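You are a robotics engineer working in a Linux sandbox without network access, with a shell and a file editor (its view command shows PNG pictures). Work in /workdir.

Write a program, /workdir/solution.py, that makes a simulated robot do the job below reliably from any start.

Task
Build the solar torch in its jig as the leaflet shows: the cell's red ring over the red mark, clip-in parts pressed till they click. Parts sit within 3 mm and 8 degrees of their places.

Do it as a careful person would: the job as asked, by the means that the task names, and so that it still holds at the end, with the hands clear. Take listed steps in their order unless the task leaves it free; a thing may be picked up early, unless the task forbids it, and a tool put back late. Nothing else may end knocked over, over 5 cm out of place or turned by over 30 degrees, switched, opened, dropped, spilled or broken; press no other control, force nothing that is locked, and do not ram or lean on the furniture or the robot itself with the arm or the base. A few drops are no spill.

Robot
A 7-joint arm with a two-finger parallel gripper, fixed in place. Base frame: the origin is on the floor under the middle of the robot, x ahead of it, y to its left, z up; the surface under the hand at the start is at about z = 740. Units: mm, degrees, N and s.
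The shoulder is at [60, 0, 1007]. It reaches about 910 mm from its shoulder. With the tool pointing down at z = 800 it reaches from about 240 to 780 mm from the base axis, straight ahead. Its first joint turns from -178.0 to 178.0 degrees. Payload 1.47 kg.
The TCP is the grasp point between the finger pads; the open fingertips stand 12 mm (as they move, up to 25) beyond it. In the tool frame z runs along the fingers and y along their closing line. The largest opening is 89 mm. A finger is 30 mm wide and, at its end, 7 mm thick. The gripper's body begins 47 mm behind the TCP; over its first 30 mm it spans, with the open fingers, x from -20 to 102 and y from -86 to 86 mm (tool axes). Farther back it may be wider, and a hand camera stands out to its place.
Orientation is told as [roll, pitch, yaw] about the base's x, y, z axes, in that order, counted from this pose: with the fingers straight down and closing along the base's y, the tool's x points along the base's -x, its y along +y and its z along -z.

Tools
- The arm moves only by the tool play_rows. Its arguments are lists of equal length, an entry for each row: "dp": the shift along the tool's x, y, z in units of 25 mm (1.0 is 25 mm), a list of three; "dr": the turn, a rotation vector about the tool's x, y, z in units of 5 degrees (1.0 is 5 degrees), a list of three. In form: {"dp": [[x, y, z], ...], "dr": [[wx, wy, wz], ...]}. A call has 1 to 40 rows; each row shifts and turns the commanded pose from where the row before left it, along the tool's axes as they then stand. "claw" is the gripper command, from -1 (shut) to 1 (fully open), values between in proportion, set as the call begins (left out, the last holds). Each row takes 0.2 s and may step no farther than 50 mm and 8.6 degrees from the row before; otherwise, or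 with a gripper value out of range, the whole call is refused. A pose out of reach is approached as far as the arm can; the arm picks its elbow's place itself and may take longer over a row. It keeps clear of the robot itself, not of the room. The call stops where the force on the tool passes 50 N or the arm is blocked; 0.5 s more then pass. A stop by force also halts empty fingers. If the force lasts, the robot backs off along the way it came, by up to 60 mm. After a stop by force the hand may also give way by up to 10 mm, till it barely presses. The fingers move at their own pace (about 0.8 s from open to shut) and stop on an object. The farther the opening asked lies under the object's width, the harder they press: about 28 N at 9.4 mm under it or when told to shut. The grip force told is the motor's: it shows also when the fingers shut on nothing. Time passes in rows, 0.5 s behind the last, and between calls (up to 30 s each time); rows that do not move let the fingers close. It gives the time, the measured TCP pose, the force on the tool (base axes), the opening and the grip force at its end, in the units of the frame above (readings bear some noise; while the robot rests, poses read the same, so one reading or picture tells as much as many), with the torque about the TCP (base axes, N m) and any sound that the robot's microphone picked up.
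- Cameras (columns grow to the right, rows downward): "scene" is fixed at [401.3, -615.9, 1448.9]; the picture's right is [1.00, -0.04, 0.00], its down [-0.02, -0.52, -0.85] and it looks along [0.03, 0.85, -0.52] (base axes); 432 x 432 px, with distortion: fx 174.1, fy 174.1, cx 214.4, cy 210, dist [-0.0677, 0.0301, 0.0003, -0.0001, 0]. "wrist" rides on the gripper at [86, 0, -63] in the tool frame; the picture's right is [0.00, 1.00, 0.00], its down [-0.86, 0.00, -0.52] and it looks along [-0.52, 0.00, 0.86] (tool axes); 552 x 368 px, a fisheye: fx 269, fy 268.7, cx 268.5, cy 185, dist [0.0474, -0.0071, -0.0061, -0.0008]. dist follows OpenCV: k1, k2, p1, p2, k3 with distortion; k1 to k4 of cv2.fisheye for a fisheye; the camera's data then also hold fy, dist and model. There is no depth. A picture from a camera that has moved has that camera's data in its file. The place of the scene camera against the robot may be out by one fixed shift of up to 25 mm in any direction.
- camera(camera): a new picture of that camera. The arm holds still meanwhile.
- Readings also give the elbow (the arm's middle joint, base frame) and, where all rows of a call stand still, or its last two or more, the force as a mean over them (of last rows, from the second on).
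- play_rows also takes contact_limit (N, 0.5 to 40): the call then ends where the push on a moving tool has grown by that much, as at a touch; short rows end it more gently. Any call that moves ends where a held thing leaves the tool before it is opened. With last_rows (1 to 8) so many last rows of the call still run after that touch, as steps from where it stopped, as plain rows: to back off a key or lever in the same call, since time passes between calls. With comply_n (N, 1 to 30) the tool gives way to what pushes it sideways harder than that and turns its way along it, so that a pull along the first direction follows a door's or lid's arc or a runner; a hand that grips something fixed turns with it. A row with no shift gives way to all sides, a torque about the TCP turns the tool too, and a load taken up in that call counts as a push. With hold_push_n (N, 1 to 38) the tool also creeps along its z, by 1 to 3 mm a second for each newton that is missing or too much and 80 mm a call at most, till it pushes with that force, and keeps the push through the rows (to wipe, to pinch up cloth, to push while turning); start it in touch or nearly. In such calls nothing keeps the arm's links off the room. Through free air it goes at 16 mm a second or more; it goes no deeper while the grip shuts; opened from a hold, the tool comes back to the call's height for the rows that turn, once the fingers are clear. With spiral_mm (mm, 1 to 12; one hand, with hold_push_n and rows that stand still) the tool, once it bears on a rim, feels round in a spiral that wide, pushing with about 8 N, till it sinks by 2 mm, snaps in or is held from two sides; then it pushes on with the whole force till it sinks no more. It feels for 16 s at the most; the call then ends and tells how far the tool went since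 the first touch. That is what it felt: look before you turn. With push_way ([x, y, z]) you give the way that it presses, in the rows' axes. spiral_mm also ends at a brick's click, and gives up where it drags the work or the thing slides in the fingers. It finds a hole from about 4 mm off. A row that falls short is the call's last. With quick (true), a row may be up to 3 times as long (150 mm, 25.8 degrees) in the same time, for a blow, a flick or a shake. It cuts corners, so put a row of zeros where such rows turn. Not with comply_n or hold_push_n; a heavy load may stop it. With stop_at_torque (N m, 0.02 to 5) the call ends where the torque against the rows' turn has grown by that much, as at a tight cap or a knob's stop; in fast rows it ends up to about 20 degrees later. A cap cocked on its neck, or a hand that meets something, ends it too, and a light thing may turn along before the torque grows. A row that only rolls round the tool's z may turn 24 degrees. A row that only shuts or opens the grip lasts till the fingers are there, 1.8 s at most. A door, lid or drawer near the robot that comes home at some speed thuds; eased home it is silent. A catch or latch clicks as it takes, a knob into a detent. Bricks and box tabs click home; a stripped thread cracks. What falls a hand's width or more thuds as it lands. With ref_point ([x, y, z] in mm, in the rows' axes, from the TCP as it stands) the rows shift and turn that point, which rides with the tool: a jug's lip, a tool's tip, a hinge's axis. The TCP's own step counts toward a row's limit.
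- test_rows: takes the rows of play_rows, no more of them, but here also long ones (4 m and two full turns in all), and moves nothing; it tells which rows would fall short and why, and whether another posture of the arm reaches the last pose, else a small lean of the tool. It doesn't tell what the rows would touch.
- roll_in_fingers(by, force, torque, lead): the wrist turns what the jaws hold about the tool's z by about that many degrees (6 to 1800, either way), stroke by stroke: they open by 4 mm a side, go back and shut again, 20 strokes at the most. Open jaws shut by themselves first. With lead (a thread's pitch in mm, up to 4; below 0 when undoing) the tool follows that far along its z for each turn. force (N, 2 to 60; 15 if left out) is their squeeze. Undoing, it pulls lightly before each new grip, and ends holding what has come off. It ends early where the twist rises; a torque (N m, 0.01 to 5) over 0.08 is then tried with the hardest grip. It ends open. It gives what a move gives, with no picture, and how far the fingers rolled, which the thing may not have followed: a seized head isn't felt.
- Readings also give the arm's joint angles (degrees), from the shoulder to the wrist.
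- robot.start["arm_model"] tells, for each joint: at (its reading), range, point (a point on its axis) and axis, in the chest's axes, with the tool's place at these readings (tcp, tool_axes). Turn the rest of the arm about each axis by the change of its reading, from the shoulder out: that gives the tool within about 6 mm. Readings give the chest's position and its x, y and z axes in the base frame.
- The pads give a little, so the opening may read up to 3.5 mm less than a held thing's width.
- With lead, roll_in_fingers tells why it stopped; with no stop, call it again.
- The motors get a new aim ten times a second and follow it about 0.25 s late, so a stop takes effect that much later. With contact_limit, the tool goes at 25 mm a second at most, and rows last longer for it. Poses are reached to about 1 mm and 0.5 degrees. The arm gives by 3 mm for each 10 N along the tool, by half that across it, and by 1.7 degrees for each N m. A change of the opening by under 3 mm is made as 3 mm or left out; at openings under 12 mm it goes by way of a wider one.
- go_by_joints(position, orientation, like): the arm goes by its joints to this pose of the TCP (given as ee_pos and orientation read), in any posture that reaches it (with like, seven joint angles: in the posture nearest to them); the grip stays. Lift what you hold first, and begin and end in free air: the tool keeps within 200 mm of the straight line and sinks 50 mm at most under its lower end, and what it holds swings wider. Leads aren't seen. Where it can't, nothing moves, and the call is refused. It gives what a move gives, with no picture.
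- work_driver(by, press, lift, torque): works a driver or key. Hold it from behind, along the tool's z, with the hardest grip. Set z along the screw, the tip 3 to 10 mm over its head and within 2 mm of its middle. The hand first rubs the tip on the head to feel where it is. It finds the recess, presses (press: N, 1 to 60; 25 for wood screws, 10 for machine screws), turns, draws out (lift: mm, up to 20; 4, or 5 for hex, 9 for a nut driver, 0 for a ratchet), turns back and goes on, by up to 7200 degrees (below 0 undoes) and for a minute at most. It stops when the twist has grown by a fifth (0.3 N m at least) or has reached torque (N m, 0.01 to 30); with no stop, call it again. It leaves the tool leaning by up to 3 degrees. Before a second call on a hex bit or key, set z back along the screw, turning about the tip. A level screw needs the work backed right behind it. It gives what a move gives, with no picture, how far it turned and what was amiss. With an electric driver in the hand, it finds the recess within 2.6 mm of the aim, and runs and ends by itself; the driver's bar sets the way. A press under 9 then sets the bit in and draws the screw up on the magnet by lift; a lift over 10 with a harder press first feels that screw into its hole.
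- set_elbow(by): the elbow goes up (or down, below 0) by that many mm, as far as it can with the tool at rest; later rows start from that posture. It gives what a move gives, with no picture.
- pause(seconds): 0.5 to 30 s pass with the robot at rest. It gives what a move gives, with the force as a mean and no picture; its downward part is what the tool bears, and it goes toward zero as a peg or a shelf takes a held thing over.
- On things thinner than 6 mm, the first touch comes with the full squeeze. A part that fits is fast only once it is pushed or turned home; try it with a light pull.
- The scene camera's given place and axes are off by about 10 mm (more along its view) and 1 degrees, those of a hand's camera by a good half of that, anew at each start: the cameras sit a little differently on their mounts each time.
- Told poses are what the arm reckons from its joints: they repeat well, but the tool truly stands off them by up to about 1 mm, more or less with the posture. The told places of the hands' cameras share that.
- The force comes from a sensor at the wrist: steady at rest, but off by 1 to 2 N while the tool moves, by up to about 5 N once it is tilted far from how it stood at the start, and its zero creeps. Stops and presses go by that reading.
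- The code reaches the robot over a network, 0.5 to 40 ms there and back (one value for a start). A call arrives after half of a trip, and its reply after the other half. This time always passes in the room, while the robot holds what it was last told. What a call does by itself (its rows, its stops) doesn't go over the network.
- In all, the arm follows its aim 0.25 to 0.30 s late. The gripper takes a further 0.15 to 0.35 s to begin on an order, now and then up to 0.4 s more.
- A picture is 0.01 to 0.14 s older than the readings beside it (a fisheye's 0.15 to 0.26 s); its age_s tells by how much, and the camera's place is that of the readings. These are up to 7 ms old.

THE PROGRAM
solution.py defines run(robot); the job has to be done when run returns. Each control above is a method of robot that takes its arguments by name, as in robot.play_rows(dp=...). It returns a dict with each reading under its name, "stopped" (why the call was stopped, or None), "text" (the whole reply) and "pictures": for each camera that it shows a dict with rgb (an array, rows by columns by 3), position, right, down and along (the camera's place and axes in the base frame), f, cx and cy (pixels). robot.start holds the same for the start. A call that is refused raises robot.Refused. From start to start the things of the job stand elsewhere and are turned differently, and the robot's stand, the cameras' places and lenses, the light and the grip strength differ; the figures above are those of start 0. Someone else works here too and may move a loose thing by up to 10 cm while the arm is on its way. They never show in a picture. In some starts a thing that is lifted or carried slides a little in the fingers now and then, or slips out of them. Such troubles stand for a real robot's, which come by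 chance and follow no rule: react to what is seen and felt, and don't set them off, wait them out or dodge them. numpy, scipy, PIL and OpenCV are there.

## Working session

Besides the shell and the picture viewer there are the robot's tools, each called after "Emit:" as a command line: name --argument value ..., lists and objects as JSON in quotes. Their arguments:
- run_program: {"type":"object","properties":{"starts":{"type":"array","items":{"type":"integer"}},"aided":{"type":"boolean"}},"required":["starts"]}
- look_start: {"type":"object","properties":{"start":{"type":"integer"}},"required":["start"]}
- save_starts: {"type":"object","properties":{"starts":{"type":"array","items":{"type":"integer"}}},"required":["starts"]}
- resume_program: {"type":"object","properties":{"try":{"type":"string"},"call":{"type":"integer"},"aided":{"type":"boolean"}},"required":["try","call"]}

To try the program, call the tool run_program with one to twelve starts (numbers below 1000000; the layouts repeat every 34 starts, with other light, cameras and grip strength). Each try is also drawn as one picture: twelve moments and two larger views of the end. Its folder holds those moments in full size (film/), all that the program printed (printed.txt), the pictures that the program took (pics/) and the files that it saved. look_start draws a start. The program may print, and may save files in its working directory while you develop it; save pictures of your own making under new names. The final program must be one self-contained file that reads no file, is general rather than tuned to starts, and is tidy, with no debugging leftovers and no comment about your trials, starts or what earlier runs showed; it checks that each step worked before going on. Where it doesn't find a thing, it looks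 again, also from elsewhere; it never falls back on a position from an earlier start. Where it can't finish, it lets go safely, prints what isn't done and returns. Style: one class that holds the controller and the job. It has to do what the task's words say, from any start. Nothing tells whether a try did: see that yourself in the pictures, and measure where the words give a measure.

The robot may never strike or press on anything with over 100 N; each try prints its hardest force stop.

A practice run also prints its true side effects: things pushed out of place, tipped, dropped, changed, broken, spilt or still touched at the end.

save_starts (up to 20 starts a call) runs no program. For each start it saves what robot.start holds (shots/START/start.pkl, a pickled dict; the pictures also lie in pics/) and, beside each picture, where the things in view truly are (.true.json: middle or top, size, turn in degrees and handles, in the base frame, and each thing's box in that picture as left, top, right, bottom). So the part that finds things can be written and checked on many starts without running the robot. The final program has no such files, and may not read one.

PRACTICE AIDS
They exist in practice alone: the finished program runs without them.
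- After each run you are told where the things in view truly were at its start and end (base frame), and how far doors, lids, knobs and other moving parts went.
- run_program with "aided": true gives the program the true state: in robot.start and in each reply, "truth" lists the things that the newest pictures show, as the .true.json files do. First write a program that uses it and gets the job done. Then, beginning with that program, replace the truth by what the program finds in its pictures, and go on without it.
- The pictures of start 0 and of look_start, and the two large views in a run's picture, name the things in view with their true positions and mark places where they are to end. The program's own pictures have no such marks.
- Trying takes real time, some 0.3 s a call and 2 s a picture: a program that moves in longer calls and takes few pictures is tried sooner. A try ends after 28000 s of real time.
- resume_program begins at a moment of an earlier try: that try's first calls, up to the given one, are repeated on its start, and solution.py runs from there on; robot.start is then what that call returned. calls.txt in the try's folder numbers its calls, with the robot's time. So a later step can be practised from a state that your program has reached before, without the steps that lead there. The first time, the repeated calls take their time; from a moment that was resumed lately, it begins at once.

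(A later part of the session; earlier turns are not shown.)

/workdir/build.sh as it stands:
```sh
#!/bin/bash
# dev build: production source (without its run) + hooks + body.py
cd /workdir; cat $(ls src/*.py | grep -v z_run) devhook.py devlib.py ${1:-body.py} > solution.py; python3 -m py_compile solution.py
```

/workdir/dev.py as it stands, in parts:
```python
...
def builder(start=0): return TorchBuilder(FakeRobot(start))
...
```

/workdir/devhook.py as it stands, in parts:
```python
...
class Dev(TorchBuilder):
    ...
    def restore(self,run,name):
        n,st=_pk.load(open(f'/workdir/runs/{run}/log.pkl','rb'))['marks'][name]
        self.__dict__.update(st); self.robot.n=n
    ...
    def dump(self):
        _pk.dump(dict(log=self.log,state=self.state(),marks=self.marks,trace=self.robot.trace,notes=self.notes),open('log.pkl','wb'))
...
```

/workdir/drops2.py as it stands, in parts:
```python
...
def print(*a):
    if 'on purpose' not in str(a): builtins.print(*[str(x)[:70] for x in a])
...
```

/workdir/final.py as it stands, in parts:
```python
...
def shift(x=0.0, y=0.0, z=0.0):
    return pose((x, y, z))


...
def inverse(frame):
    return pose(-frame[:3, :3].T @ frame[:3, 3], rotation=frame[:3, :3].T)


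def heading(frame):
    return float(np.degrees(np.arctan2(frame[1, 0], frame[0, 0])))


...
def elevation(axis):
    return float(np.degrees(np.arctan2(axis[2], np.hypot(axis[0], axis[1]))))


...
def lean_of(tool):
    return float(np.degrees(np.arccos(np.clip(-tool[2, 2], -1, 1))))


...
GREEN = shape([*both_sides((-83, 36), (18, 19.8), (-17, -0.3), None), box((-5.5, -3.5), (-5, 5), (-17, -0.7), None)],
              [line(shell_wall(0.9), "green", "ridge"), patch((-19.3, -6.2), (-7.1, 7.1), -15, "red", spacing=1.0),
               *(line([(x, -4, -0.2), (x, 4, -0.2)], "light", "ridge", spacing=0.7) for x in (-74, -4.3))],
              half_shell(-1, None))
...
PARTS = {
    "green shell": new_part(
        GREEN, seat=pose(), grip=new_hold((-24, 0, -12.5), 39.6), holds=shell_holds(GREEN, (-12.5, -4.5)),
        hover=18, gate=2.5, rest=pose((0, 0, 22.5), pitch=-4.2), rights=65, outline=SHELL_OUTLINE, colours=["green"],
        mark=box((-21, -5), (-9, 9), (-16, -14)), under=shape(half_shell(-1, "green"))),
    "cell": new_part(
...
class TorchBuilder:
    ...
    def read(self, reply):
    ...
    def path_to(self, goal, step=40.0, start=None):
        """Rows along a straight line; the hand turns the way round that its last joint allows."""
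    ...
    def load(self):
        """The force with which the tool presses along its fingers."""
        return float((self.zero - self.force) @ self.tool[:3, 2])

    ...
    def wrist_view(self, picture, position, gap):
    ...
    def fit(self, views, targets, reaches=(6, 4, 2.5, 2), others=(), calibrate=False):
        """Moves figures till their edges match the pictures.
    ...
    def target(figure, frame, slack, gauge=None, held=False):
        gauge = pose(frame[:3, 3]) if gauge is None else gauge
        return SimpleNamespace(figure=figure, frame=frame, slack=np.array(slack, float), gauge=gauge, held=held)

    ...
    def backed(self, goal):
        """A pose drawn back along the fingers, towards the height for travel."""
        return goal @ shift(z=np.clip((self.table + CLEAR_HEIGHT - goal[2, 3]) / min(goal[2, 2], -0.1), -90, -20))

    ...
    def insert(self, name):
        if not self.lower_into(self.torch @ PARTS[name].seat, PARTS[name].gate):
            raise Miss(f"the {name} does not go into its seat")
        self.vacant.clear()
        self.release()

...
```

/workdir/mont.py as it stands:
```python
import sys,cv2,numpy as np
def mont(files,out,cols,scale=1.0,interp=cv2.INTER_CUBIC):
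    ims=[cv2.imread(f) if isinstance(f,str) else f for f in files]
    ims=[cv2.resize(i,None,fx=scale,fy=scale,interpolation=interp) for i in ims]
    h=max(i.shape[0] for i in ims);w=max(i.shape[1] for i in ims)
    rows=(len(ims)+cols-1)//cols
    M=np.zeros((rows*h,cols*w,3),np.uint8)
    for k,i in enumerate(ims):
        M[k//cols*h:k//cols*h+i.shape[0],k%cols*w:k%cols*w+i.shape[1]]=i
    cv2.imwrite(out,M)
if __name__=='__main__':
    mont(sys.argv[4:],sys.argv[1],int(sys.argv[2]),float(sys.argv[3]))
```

View /workdir/v/m.png

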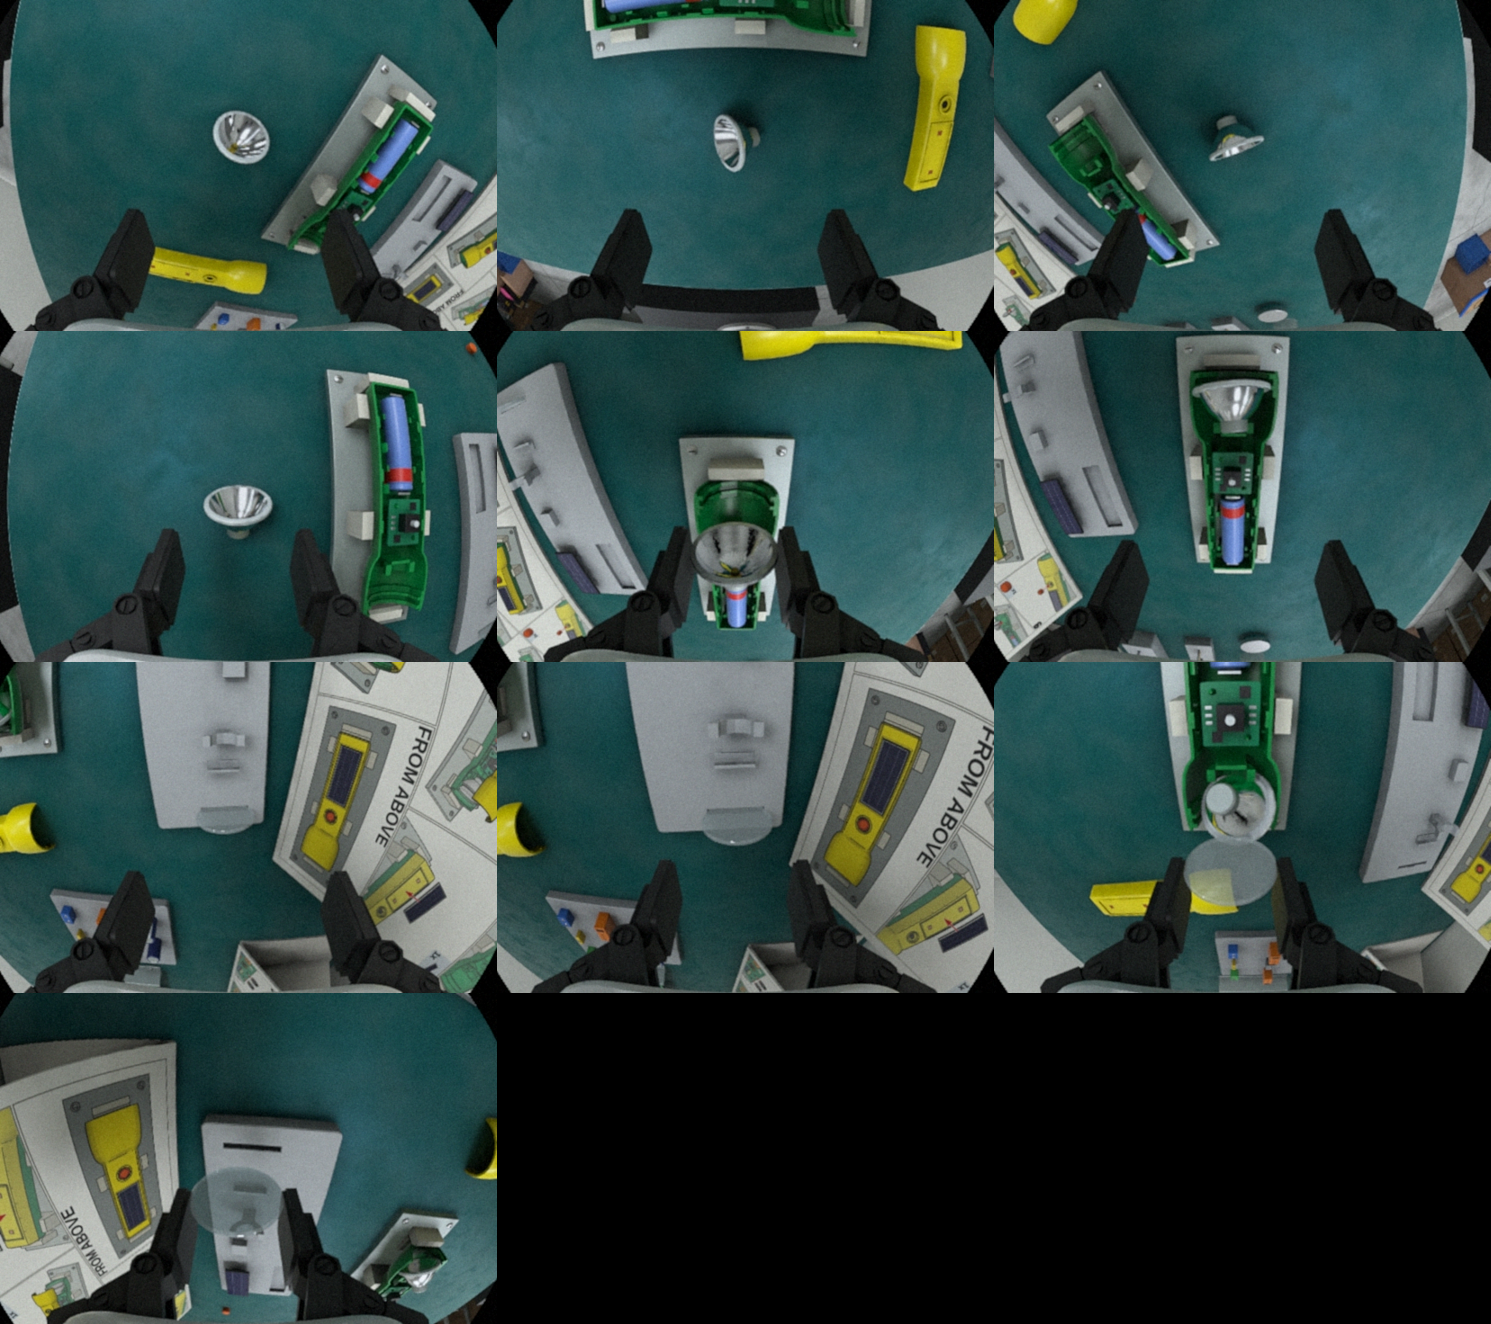

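```bash
cd /workdir && python3 - <<'E'
import cv2,json
from mont import mont
P='runs/075_start1017/pics/'
a=cv2.imread(P+'267_wrist.png')[20:170,190:340]
b=cv2.imread(P+'269_wrist.png')[0:150,0:150]
c=cv2.imread(P+'273_wrist.png')[0:150,0:150]
d=cv2.imread(P+'280_wrist.png')[80:230,190:340]
import glob
fs=sorted(glob.glob('runs/076_start1017/pics/*_wrist.png'))
print([f[-13:-10] for f in fs][25:50])
e=cv2.imread(P+'248_wrist.png')[150:300,190:340]
mont([a,b,c,d,e],'v/m.png',3,3.2)
for n in (248,267,269,273,280): print(n,json.load(open(P+f'{n}_wrist.json'))['position'])
E
sed -n 186,216p runs/075_start1017/calls.txt | awk '{printf "%s:%s:%s ", $1,$2,substr($4,1,4)}'; python3 - <<'E'
import pickle
d=pickle.load(open('/workdir/runs/076_start1017/log.pkl','rb'))
print([(l['n'],l['tag']) for l in d['log'] if 160<l['n']<210])
E
```

```text
['158', '161', '163', '171', '191', '193', '195', '201', '209', '225', '228', '232', '242', '265', '267', '271', '280', '308', '310', '314', '327', '349', '351', '353', '358']
248 [608.9, -129.5, 897.9]
267 [607.1, -59.3, 922.2]
269 [771.5, -34.1, 919.3]
273 [771.3, -39.0, 882.8]
280 [607.7, 32.7, 887.6]
186:453.7:play 187:456.0:play 188:462.4:play 189:464.1:play 190:467.1:play 191:469.7:play 192:470.9:play 193:472.0:play 194:474.8:play 195:476.1:play 196:478.9:play 197:478.9:came 198:483.5:play 199:483.5:came 200:488.1:play 201:488.1:came 202:488.6:test 203:490.0:play 204:497.5:play 205:499.3:play 206:499.3:came 207:503.1:play 208:504.9:play 209:506.6:play 210:508.0:play 211:508.9:play 212:511.3:play 213:518.8:play 214:518.9:came 215:521.7:play 216:523.5:play [(161, 'view_of/look'), (163, 'view_of/look'), (168, 'pick/look'), (175, 'check_held/look'), (190, 'view_of/look'), (192, 'view_of/look'), (196, 'pick/look'), (205, 'check_held/look')]
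```

View /workdir/v/m.png

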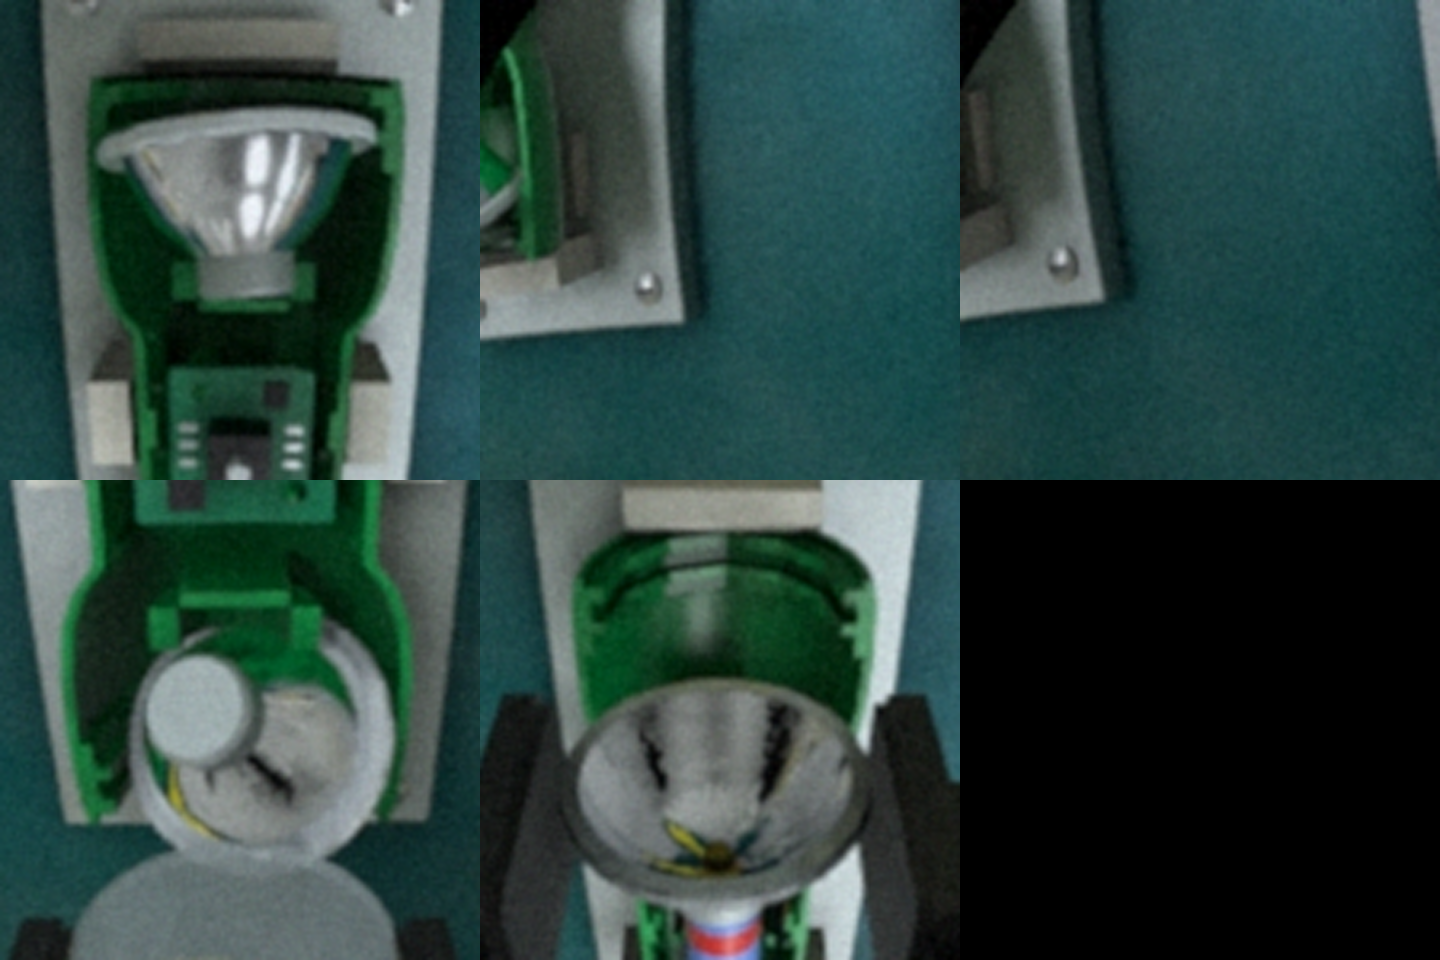

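```bash
cd /workdir && cat dev.py | head -60
```

```text
import glob,pickle,sys,types,os
import numpy as np, cv2
from mont import mont
np.set_printoptions(suppress=True,linewidth=200,precision=2)
src=''.join(open(f).read() for f in sorted(glob.glob('/workdir/src/*.py')))
open('/workdir/_S.py','w').write(src)
from _S import *
import _S
class FakeRobot:
    def __init__(s,start=0): s.start=pickle.load(open(f'/workdir/shots/{start}/start.pkl','rb'))
def builder(start=0): return TorchBuilder(FakeRobot(start))
def oldviews(b,run,idx,bias=(0,0,0)):
    out=[]
    for i in idx:
        d=pickle.load(open(f'{run}/p{i:03d}.pkl','rb')); p=d['pictures']['wrist']
        R=np.array([p['right'],p['down'],p['along']]).T@CAMERA[:3,:3].T
        out.append(b.wrist_view(p,p['position']-R@CAMERA[:3,3]-bias,d['last']['finger_gap']))
    return out
def overlay(view,items,S=3,reach=2,crop=True,gamma=1,pad=14,size=None,others=()):
    im=cv2.resize((255*(view.rgb/255)**gamma).astype(np.uint8),None,fx=S,fy=S,interpolation=cv2.INTER_CUBIC)[...,::-1].copy()
    U=[]
    for fig,fr in items:
        t=trace_edges(fig,fr,view,reach,[(view.hand,view.tool),*others])
        if not len(t): continue
        at=pixels(view,apply(fr,t[:,:3])); U.append(at)
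        ok=(np.abs(((at-t[:,3:5])*t[:,5:7]).sum(1))<.9)&(t[:,7]>.3)
        for u,o in zip(at,ok):
            cv2.circle(im,tuple(((u+.5)*S*8-4).astype(int)),8,(255,0,255) if o else (0,0,255),-1,cv2.LINE_AA,3)
    if crop and U:
        U=np.vstack(U);a=np.maximum(U.min(0)-pad,0).astype(int)*S;c=(U.max(0)+pad).astype(int)*S
        im=im[a[1]:c[1],a[0]:c[0]]
    if size:
        k=min(size[0]/im.shape[1],size[1]/im.shape[0]); im=cv2.resize(im,None,fx=k,fy=k,interpolation=cv2.INTER_AREA if k<1 else cv2.INTER_CUBIC)
    return im
def show(f): return f'{f[:3,3].round(2)} yaw {heading(f):.2f} pitch {-np.degrees(np.arcsin(f[2,0])):.2f} roll {np.degrees(np.arctan2(f[2,1],f[2,2])):.2f}'
def mshow(m):
    d=inverse(CAMERA)@m; return f'{d[:3,3].round(2)} {turn_vector(d[:3,:3]).round(2)}'
def loadlog(run):
    d=pickle.load(open(run+'/log.pkl','rb')); b=builder(0)
    for k,v in d['state'].items(): setattr(b,k,v)
    vs=[]
    for l in d['log']:
        v=b.wrist_view(l['pic'],l['pos'],l['gap']); v.tag=l['tag']; v.truth={t['name']:t for t in l['truth'] or []}; v.t=l['t']; vs.append(v)
    return b,vs
def raw(v,gamma=1): return (255*(v.rgb/255)**gamma).astype(np.uint8)[...,::-1].copy()
def grid(ims,cols,name):
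    h=max(i.shape[0] for i in ims); w=max(i.shape[1] for i in ims); rows=(len(ims)+cols-1)//cols
    out=np.zeros((rows*h,cols*w,3),np.uint8)
    for k,i in enumerate(ims):
        out[k//cols*h:k//cols*h+i.shape[0],k%cols*w:k%cols*w+i.shape[1]]=i
    cv2.imwrite('/workdir/v/'+name+'.png',out); return out.shape
def truth_things(b,vs):
    T=b.truth; ov=vs[9:12]
    sc,f=b.match(ov,'grey',rectangle(120,45),b.jig@shift(y=150),14,(260,160),range(-15,16,3))
    H=b.fit(ov,[b.target(HOLDER,f,(8,8,0,0,0,4))],(8,5,3,2)).frame
    g,y=T['green torch shell'],T['yellow torch shell']
    return [(JIG,b.jig),(HOLDER,H),(CELL,H@shift(-75,-24,18)),(BOARD,H@shift(-5,20,22)),(PANEL,H@shift(-75,22,22)),(LENS,H@shift(104,14,26)),
      (GREEN,pose((*g['centre'][:2],b.table+22.5),g['yaw'],-4.2)),(YELLOW,pose((*y['centre'][:2],b.table),y['yaw']))]
```

```bash
cd /workdir && cat > t44.py <<'E'
# seat fits of inner parts in measure_torch pictures
from dev import *
import json
def fits(b,view,names,done):
    out={}
    for name in names:
        seat=b.torch@PARTS[name].seat
        others=[(PARTS[o].figure,b.torch@PARTS[o].seat) for o in done if o!=name and o not in('lens',)]
        f=b.fit([view],[b.target(PARTS[name].figure,seat,(2,2,1,1,2,2) )],(4,2.5,2))
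        f2=b.fit([view],[b.target(PARTS[name].figure,seat,(2,2,1,1,4,4) )],(5,3,2),others if name!='switch board' else ())
        r=[]
        for g in (f,f2):
            off=inverse(seat)@g.frame; r+= [*off[:3,3],heading(off),elevation(off[:3,0]),g.score]
        out[name]=r
    return out
if __name__=='__main__':
    rows={}
    for run in sorted(sum([glob.glob(f'runs/{p}*') for p in sys.argv[1:]],[])):
        if not os.path.exists(run+'/log.pkl'): continue
        d=pickle.load(open(run+'/log.pkl','rb')); b=builder(0)
        for step in ('switch board','reflector','lens'):
            if step not in d['marks']: continue
            n,st=d['marks'][step]; b.__dict__.update(st)
            l=[l for l in d['log'] if l['n']<=n][-1]
            v=b.wrist_view(l['pic'],l['pos'],l['gap'])
            for name,r in fits(b,v,b.done[2:],b.done).items(): rows.setdefault((step,name),[]).append((run[5:],r))
    pickle.dump(rows,open('t44.pk','wb'))
    for k,v in rows.items():
        a=np.array([r for _,r in v]); print(k,len(a)); 
        for q in (0,5,50,95,100): print('  ',q,np.percentile(a,q,axis=0).round(2))
E
python3 t44.py 052 054 056 062 076
python3 - <<'E'
import sys; sys.path.insert(0,'/workdir')
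from t44 import *
d=pickle.load(open('runs/076_start1017/log.pkl','rb')); b=builder(0); b.__dict__.update(d['marks']['reflector'][1])
l=[l for l in d['log'] if l['n']==190][0]
bias=np.array(l['pic']['position'])-l['pos']
for n in (267,):
    j=json.load(open(f'runs/075_start1017/pics/{n}_wrist.json')); j['rgb']=cv2.imread(f'runs/075_start1017/pics/{n}_wrist.png')[...,::-1]
    v=b.wrist_view(j,np.array(j['position'])-bias,88.7)
    t=b.fit([v],[b.target(GREEN,b.torch,(1.5,1.5,0,0,0,.7))],(4,2.5,2)); b.torch=t.frame; print(t.score)
    for k,r in fits(b,v,['switch board','reflector'],b.done).items(): print(k,np.round(r,2))
E
```

```text
('switch board', 'switch board') 38
   0 [-0.77 -0.48 -0.13 -0.43 -0.87  0.85 -0.77 -0.48 -0.17 -0.51 -1.74  0.87]
   5 [-0.59 -0.3  -0.13 -0.3  -0.81  0.89 -0.57 -0.3  -0.13 -0.39 -1.42  0.89]
   50 [-0.02  0.2  -0.01 -0.04 -0.18  0.96 -0.03  0.2  -0.01 -0.07 -0.19  0.95]
   95 [0.44 0.42 0.14 0.24 0.06 1.   0.45 0.42 0.14 0.31 0.05 0.99]
   100 [0.5  0.51 0.26 0.77 0.19 1.   0.5  0.52 0.26 0.94 0.28 1.  ]
('reflector', 'switch board') 38
   0 [-0.59 -0.52 -0.19 -0.51 -1.01  0.86 -0.6  -0.51 -0.19 -0.66 -1.77  0.83]
   5 [-0.53 -0.35 -0.12 -0.35 -0.91  0.91 -0.52 -0.35 -0.16 -0.51 -1.61  0.89]
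   50 [ 0.12  0.28 -0.   -0.05 -0.19  0.98  0.13  0.27 -0.   -0.09 -0.19  0.96]
   95 [ 0.4   0.41  0.14  0.39 -0.05  1.    0.4   0.41  0.15  0.5  -0.05  1.  ]
   100 [0.54 0.56 0.17 0.72 0.13 1.   0.53 0.56 0.17 0.9  0.13 1.  ]
('reflector', 'reflector') 38
   0 [-0.81 -0.25 -0.4  -0.35 -0.25  0.63 -0.79 -0.3  -0.28 -0.34 -0.27  0.66]
   5 [-0.59 -0.19 -0.25 -0.24 -0.18  0.71 -0.78 -0.2  -0.2  -0.24 -0.1   0.7 ]
   50 [-0.12 -0.05 -0.12 -0.02  0.09  0.81 -0.03 -0.05 -0.1   0.    0.08  0.82]
   95 [ 0.75  0.09  0.03  0.21  0.6   0.86  0.82  0.1  -0.01  0.26  0.58  0.89]
   100 [0.89 0.11 0.06 0.26 0.7  0.87 0.98 0.18 0.04 0.35 1.3  0.91]
('lens', 'switch board') 38
   0 [-0.58 -0.49 -0.14 -0.51 -0.87  0.77 -0.58 -0.48 -0.18 -0.57 -1.65  0.84]
   5 [-0.42 -0.32 -0.09 -0.36 -0.84  0.87 -0.41 -0.32 -0.12 -0.42 -1.53  0.86]
   50 [ 0.16  0.28  0.02 -0.11 -0.17  0.96  0.14  0.28  0.02 -0.13 -0.19  0.95]
   95 [ 0.36  0.4   0.17  0.06 -0.03  1.    0.37  0.41  0.17  0.05 -0.03  1.  ]
   100 [0.47 0.52 0.2  0.42 0.04 1.   0.47 0.52 0.2  0.49 0.04 1.  ]
('lens', 'reflector') 38
   0 [-0.46 -0.31 -0.4  -0.4  -0.62  0.51 -0.72 -0.34 -0.27 -0.36 -0.39  0.65]
   5 [-0.44 -0.18 -0.26 -0.24 -0.31  0.54 -0.56 -0.19 -0.2  -0.31 -0.07  0.71]
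   50 [ 0.2  -0.06 -0.12 -0.01  0.14  0.74  0.25 -0.08 -0.11 -0.01  0.05  0.82]
   95 [ 0.82  0.05 -0.01  0.21  0.73  0.85  0.87  0.04 -0.05  0.25  0.62  0.91]
   100 [ 1.01  0.1   0.02  0.28  0.98  0.86  1.04  0.2  -0.01  0.3   0.75  0.95]
('lens', 'lens') 38
   0 [-1.45 -0.34 -0.07 -0.52 -0.83  0.59 -1.78 -0.31 -0.03 -0.73 -1.39  0.65]
   5 [-1.4  -0.25  0.07 -0.4  -0.22  0.81 -1.62 -0.25 -0.01 -0.47 -0.98  0.79]
   50 [-0.94 -0.09  0.1  -0.06  0.34  0.98 -1.1  -0.08  0.07 -0.01 -0.04  0.94]
   95 [-0.2   0.12  0.16  0.4   0.76  1.    0.27  0.11  0.11  0.41  0.15  1.  ]
   100 [0.05 0.35 0.22 1.07 1.57 1.   1.28 0.19 0.12 1.05 0.72 1.  ]
0.6924390228346308
switch board [-0.71  0.23  0.19 -0.53 -0.17  0.96 -0.74  0.23  0.19 -0.72 -0.16  0.93]
reflector [ 0.33  0.42 -0.02  0.72  0.04  0.35  0.23  0.95 -0.03  2.14  0.03  0.43]
```

```bash
cd /workdir && cat > body.py <<'E'
def run(robot):
    b=Dev(robot); b.restore('076_start1014','reflector'); b.read(robot.start); b.aim=b.tool.copy()
    r=robot.start; print(r['joint angles'],r['elbow'],r['ee_pos'],r['orientation'],lean_of(b.tool))
    print([(j['range']) for j in r.get('arm_model',{}).get('joints',[])] if isinstance(r.get('arm_model'),dict) else r.get('arm_model'))
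    path=b.path_to(b.backed(b.tool),10)
    print(robot.test_rows(**b.rows(path))['text'])
    print(robot.test_rows(**b.rows(b.path_to(shift(z=60)@b.tool,10)))['text'])
    r=robot.play_rows(**b.rows(path)); print(r['text'])
E
./build.sh body.py; P=runs/075_start1014/pics; ls $P/*.png | xargs -n1 basename | cut -d_ -f1 | tail -12 | tr '\n' ' '; python3 mont.py v/m.png 3 0.8 $(ls $P/*wrist.png | tail -12); for f in $(ls $P/*wrist.json | tail -12); do cut -c1-150 $f; echo; done
```

```text
263 316 340 342 344 364 366 368 373 375 377 394 {"position": [-106.6, -538.1, 922.0], "right": [0.4284, 0.9037, -0.0005], "down": [0.7729, -0.3662, 0.5181], "along": [0.468, -0.2222, -0.8553], "f": 

{"position": [-45.0, -656.7, 873.5], "right": [-0.9915, 0.1302, -0.0008], "down": [0.1113, 0.8503, 0.5145], "along": [0.0676, 0.51, -0.8576], "f": 269

{"position": [-43.7, -359.4, 922.5], "right": [0.425, 0.9051, -0.0071], "down": [0.7755, -0.36, 0.5186], "along": [0.4668, -0.226, -0.855], "f": 269.0

{"position": [27.9, -474.6, 922.8], "right": [-1.0, 0.0034, 0.0004], "down": [0.0031, 0.8564, 0.5163], "along": [0.0013, 0.5163, -0.8564], "f": 269.0,

{"position": [101.2, -362.1, 923.1], "right": [0.4141, -0.9103, -0.0001], "down": [-0.7803, -0.355, 0.5149], "along": [-0.4688, -0.2131, -0.8573], "f"

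{"position": [101.1, -362.4, 922.9], "right": [0.4141, -0.9102, -0.0025], "down": [-0.7797, -0.3561, 0.5149], "along": [-0.4696, -0.2114, -0.8573], "f

{"position": [29.0, -474.7, 922.1], "right": [-1.0, 0.0042, 0.0044], "down": [0.0059, 0.857, 0.5152], "along": [-0.0016, 0.5152, -0.857], "f": 269.0, 

{"position": [-44.7, -360.7, 922.8], "right": [0.4308, 0.9024, -0.0009], "down": [0.7724, -0.3683, 0.5175], "along": [0.4667, -0.2236, -0.8557], "f": 

{"position": [101.4, -361.3, 921.6], "right": [0.416, -0.9093, 0.0005], "down": [-0.7777, -0.3555, 0.5184], "along": [-0.4712, -0.2161, -0.8551], "f":

{"position": [28.3, -474.9, 923.1], "right": [-1.0, 0.0059, 0.0018], "down": [0.0059, 0.8575, 0.5143], "along": [0.0015, 0.5143, -0.8575], "f": 269.0,

{"position": [-44.6, -360.8, 922.8], "right": [0.4251, 0.9052, 0.001], "down": [0.7733, -0.3638, 0.5192], "along": [0.4703, -0.22, -0.8547], "f": 269.

{"position": [49.6, -336.4, 895.3], "right": [-0.9434, 0.3315, 0.0019], "down": [0.29, 0.8279, -0.48], "along": [-0.1607, -0.4523, -0.8773], "f": 269.
```

Emit:
resume_program --try "075_start1014" --call 348 --aided true

```text
start 1014: the program ran to its end; ended at 645 s after 3 calls; force stops 0; side effects: none; picture: runs/077_start1014/film.png
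truly, at the start (base frame, mm): green torch shell middle [208.0, -466.0, 751.0], turned -107.0 degrees; switch board middle [34.0, -683.0, 769.0], turned 177.0 degrees; reflector cup middle [273.0, -608.0, 753.0], turned -93.0 degrees; torch lens middle [-74.0, -668.0, 766.0], turned 177.0 degrees; torch cell middle [107.0, -642.0, 758.0], turned -3.0 degrees; yellow torch shell middle [-130.0, -437.0, 753.0], turned -132.0 degrees; narrow solar panel middle [104.0, -689.0, 764.0], turned 177.0 degrees; push button middle [-117.0, -603.0, 745.0], turned -63.0 degrees; torch parts holder middle [30.0, -662.0, 759.0], turned 177.0 degrees; torch leaflet middle [28.0, -841.0, 873.0], turned 180.0 degrees; thumb bolt middle [351.0, -673.0, 814.0], turned -180.0 degrees
truly, at the end (base frame, mm): green torch shell middle [27.0, -507.0, 768.0], turned -180.0 degrees; switch board middle [13.0, -507.0, 786.0], turned 180.0 degrees; reflector cup middle [-30.0, -507.0, 780.0], turned 180.0 degrees; torch lens middle [120.0, -403.0, 741.0], turned -5.0 degrees; torch cell middle [67.0, -507.0, 774.0], turned -180.0 degrees; yellow torch shell middle [-130.0, -437.0, 753.0], turned -132.0 degrees; narrow solar panel middle [98.0, -729.0, 741.0], turned -179.0 degrees; push button middle [-117.0, -603.0, 745.0], turned -63.0 degrees; mirror disc middle [336.0, -472.0, 748.0], turned -180.0 degrees; torch parts holder middle [30.0, -662.0, 759.0], turned 177.0 degrees; lantern globe middle [418.0, -472.0, 777.0], turned 180.0 degrees; light bar middle [354.0, -567.0, 769.0], turned -180.0 degrees; blue terminal block middle [-279.0, -502.0, 755.0], turned 180.0 degrees; light bar middle [396.0, -567.0, 769.0], turned -180.0 degrees; relay middle [-280.0, -557.0, 761.0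], turned 180.0 degrees; yellow fuse middle [-329.0, -502.0, 755.0], turned 180.0 degrees
[-84.6, -1.9, 6.0, 171.4, -145.5, 50.9, 173.2] [68.8, -41.9, 1301.9] [45.7, -345.8, 789.5] [0.2, 59.8, 70.9] 59.8002031607604
[]
would fall short: row 7, 8, 9, 10 (row 7: the arm would meet the robot's body; short by 3.0 mm and 0.0 degrees; another posture of the arm reaches the last pose)
every row is in reach
time: 645.2
ee_pos: [62.5, -296.9, 819.1]
orientation: [-0.6, 60.0, 70.3]
force: [0.0, 0.2, -0.3]
wrist_torque: [-0.04, 0.03, 0.0]
finger_gap: 58.0
finger_force: 0.0
joint angles: [-91.2, -24.1, 23.4, 181.0, -131.7, 38.2, 169.7]
elbow: [82.2, 75.1, 1293.8]
out of reach, approached as far as the arm can: row 7 (row 7: the arm would meet the robot's body; short by 3.0 mm and 0.0 degrees)
joints allow a turn about the tool's z of: [0.0, 0.0]
chest position: [0.2, -0.1, 1006.9]
chest axes: [[1.0, 0.0, 0.0], [0.0, 1.0, 0.0], [0.0, 0.0, 1.0]]
```

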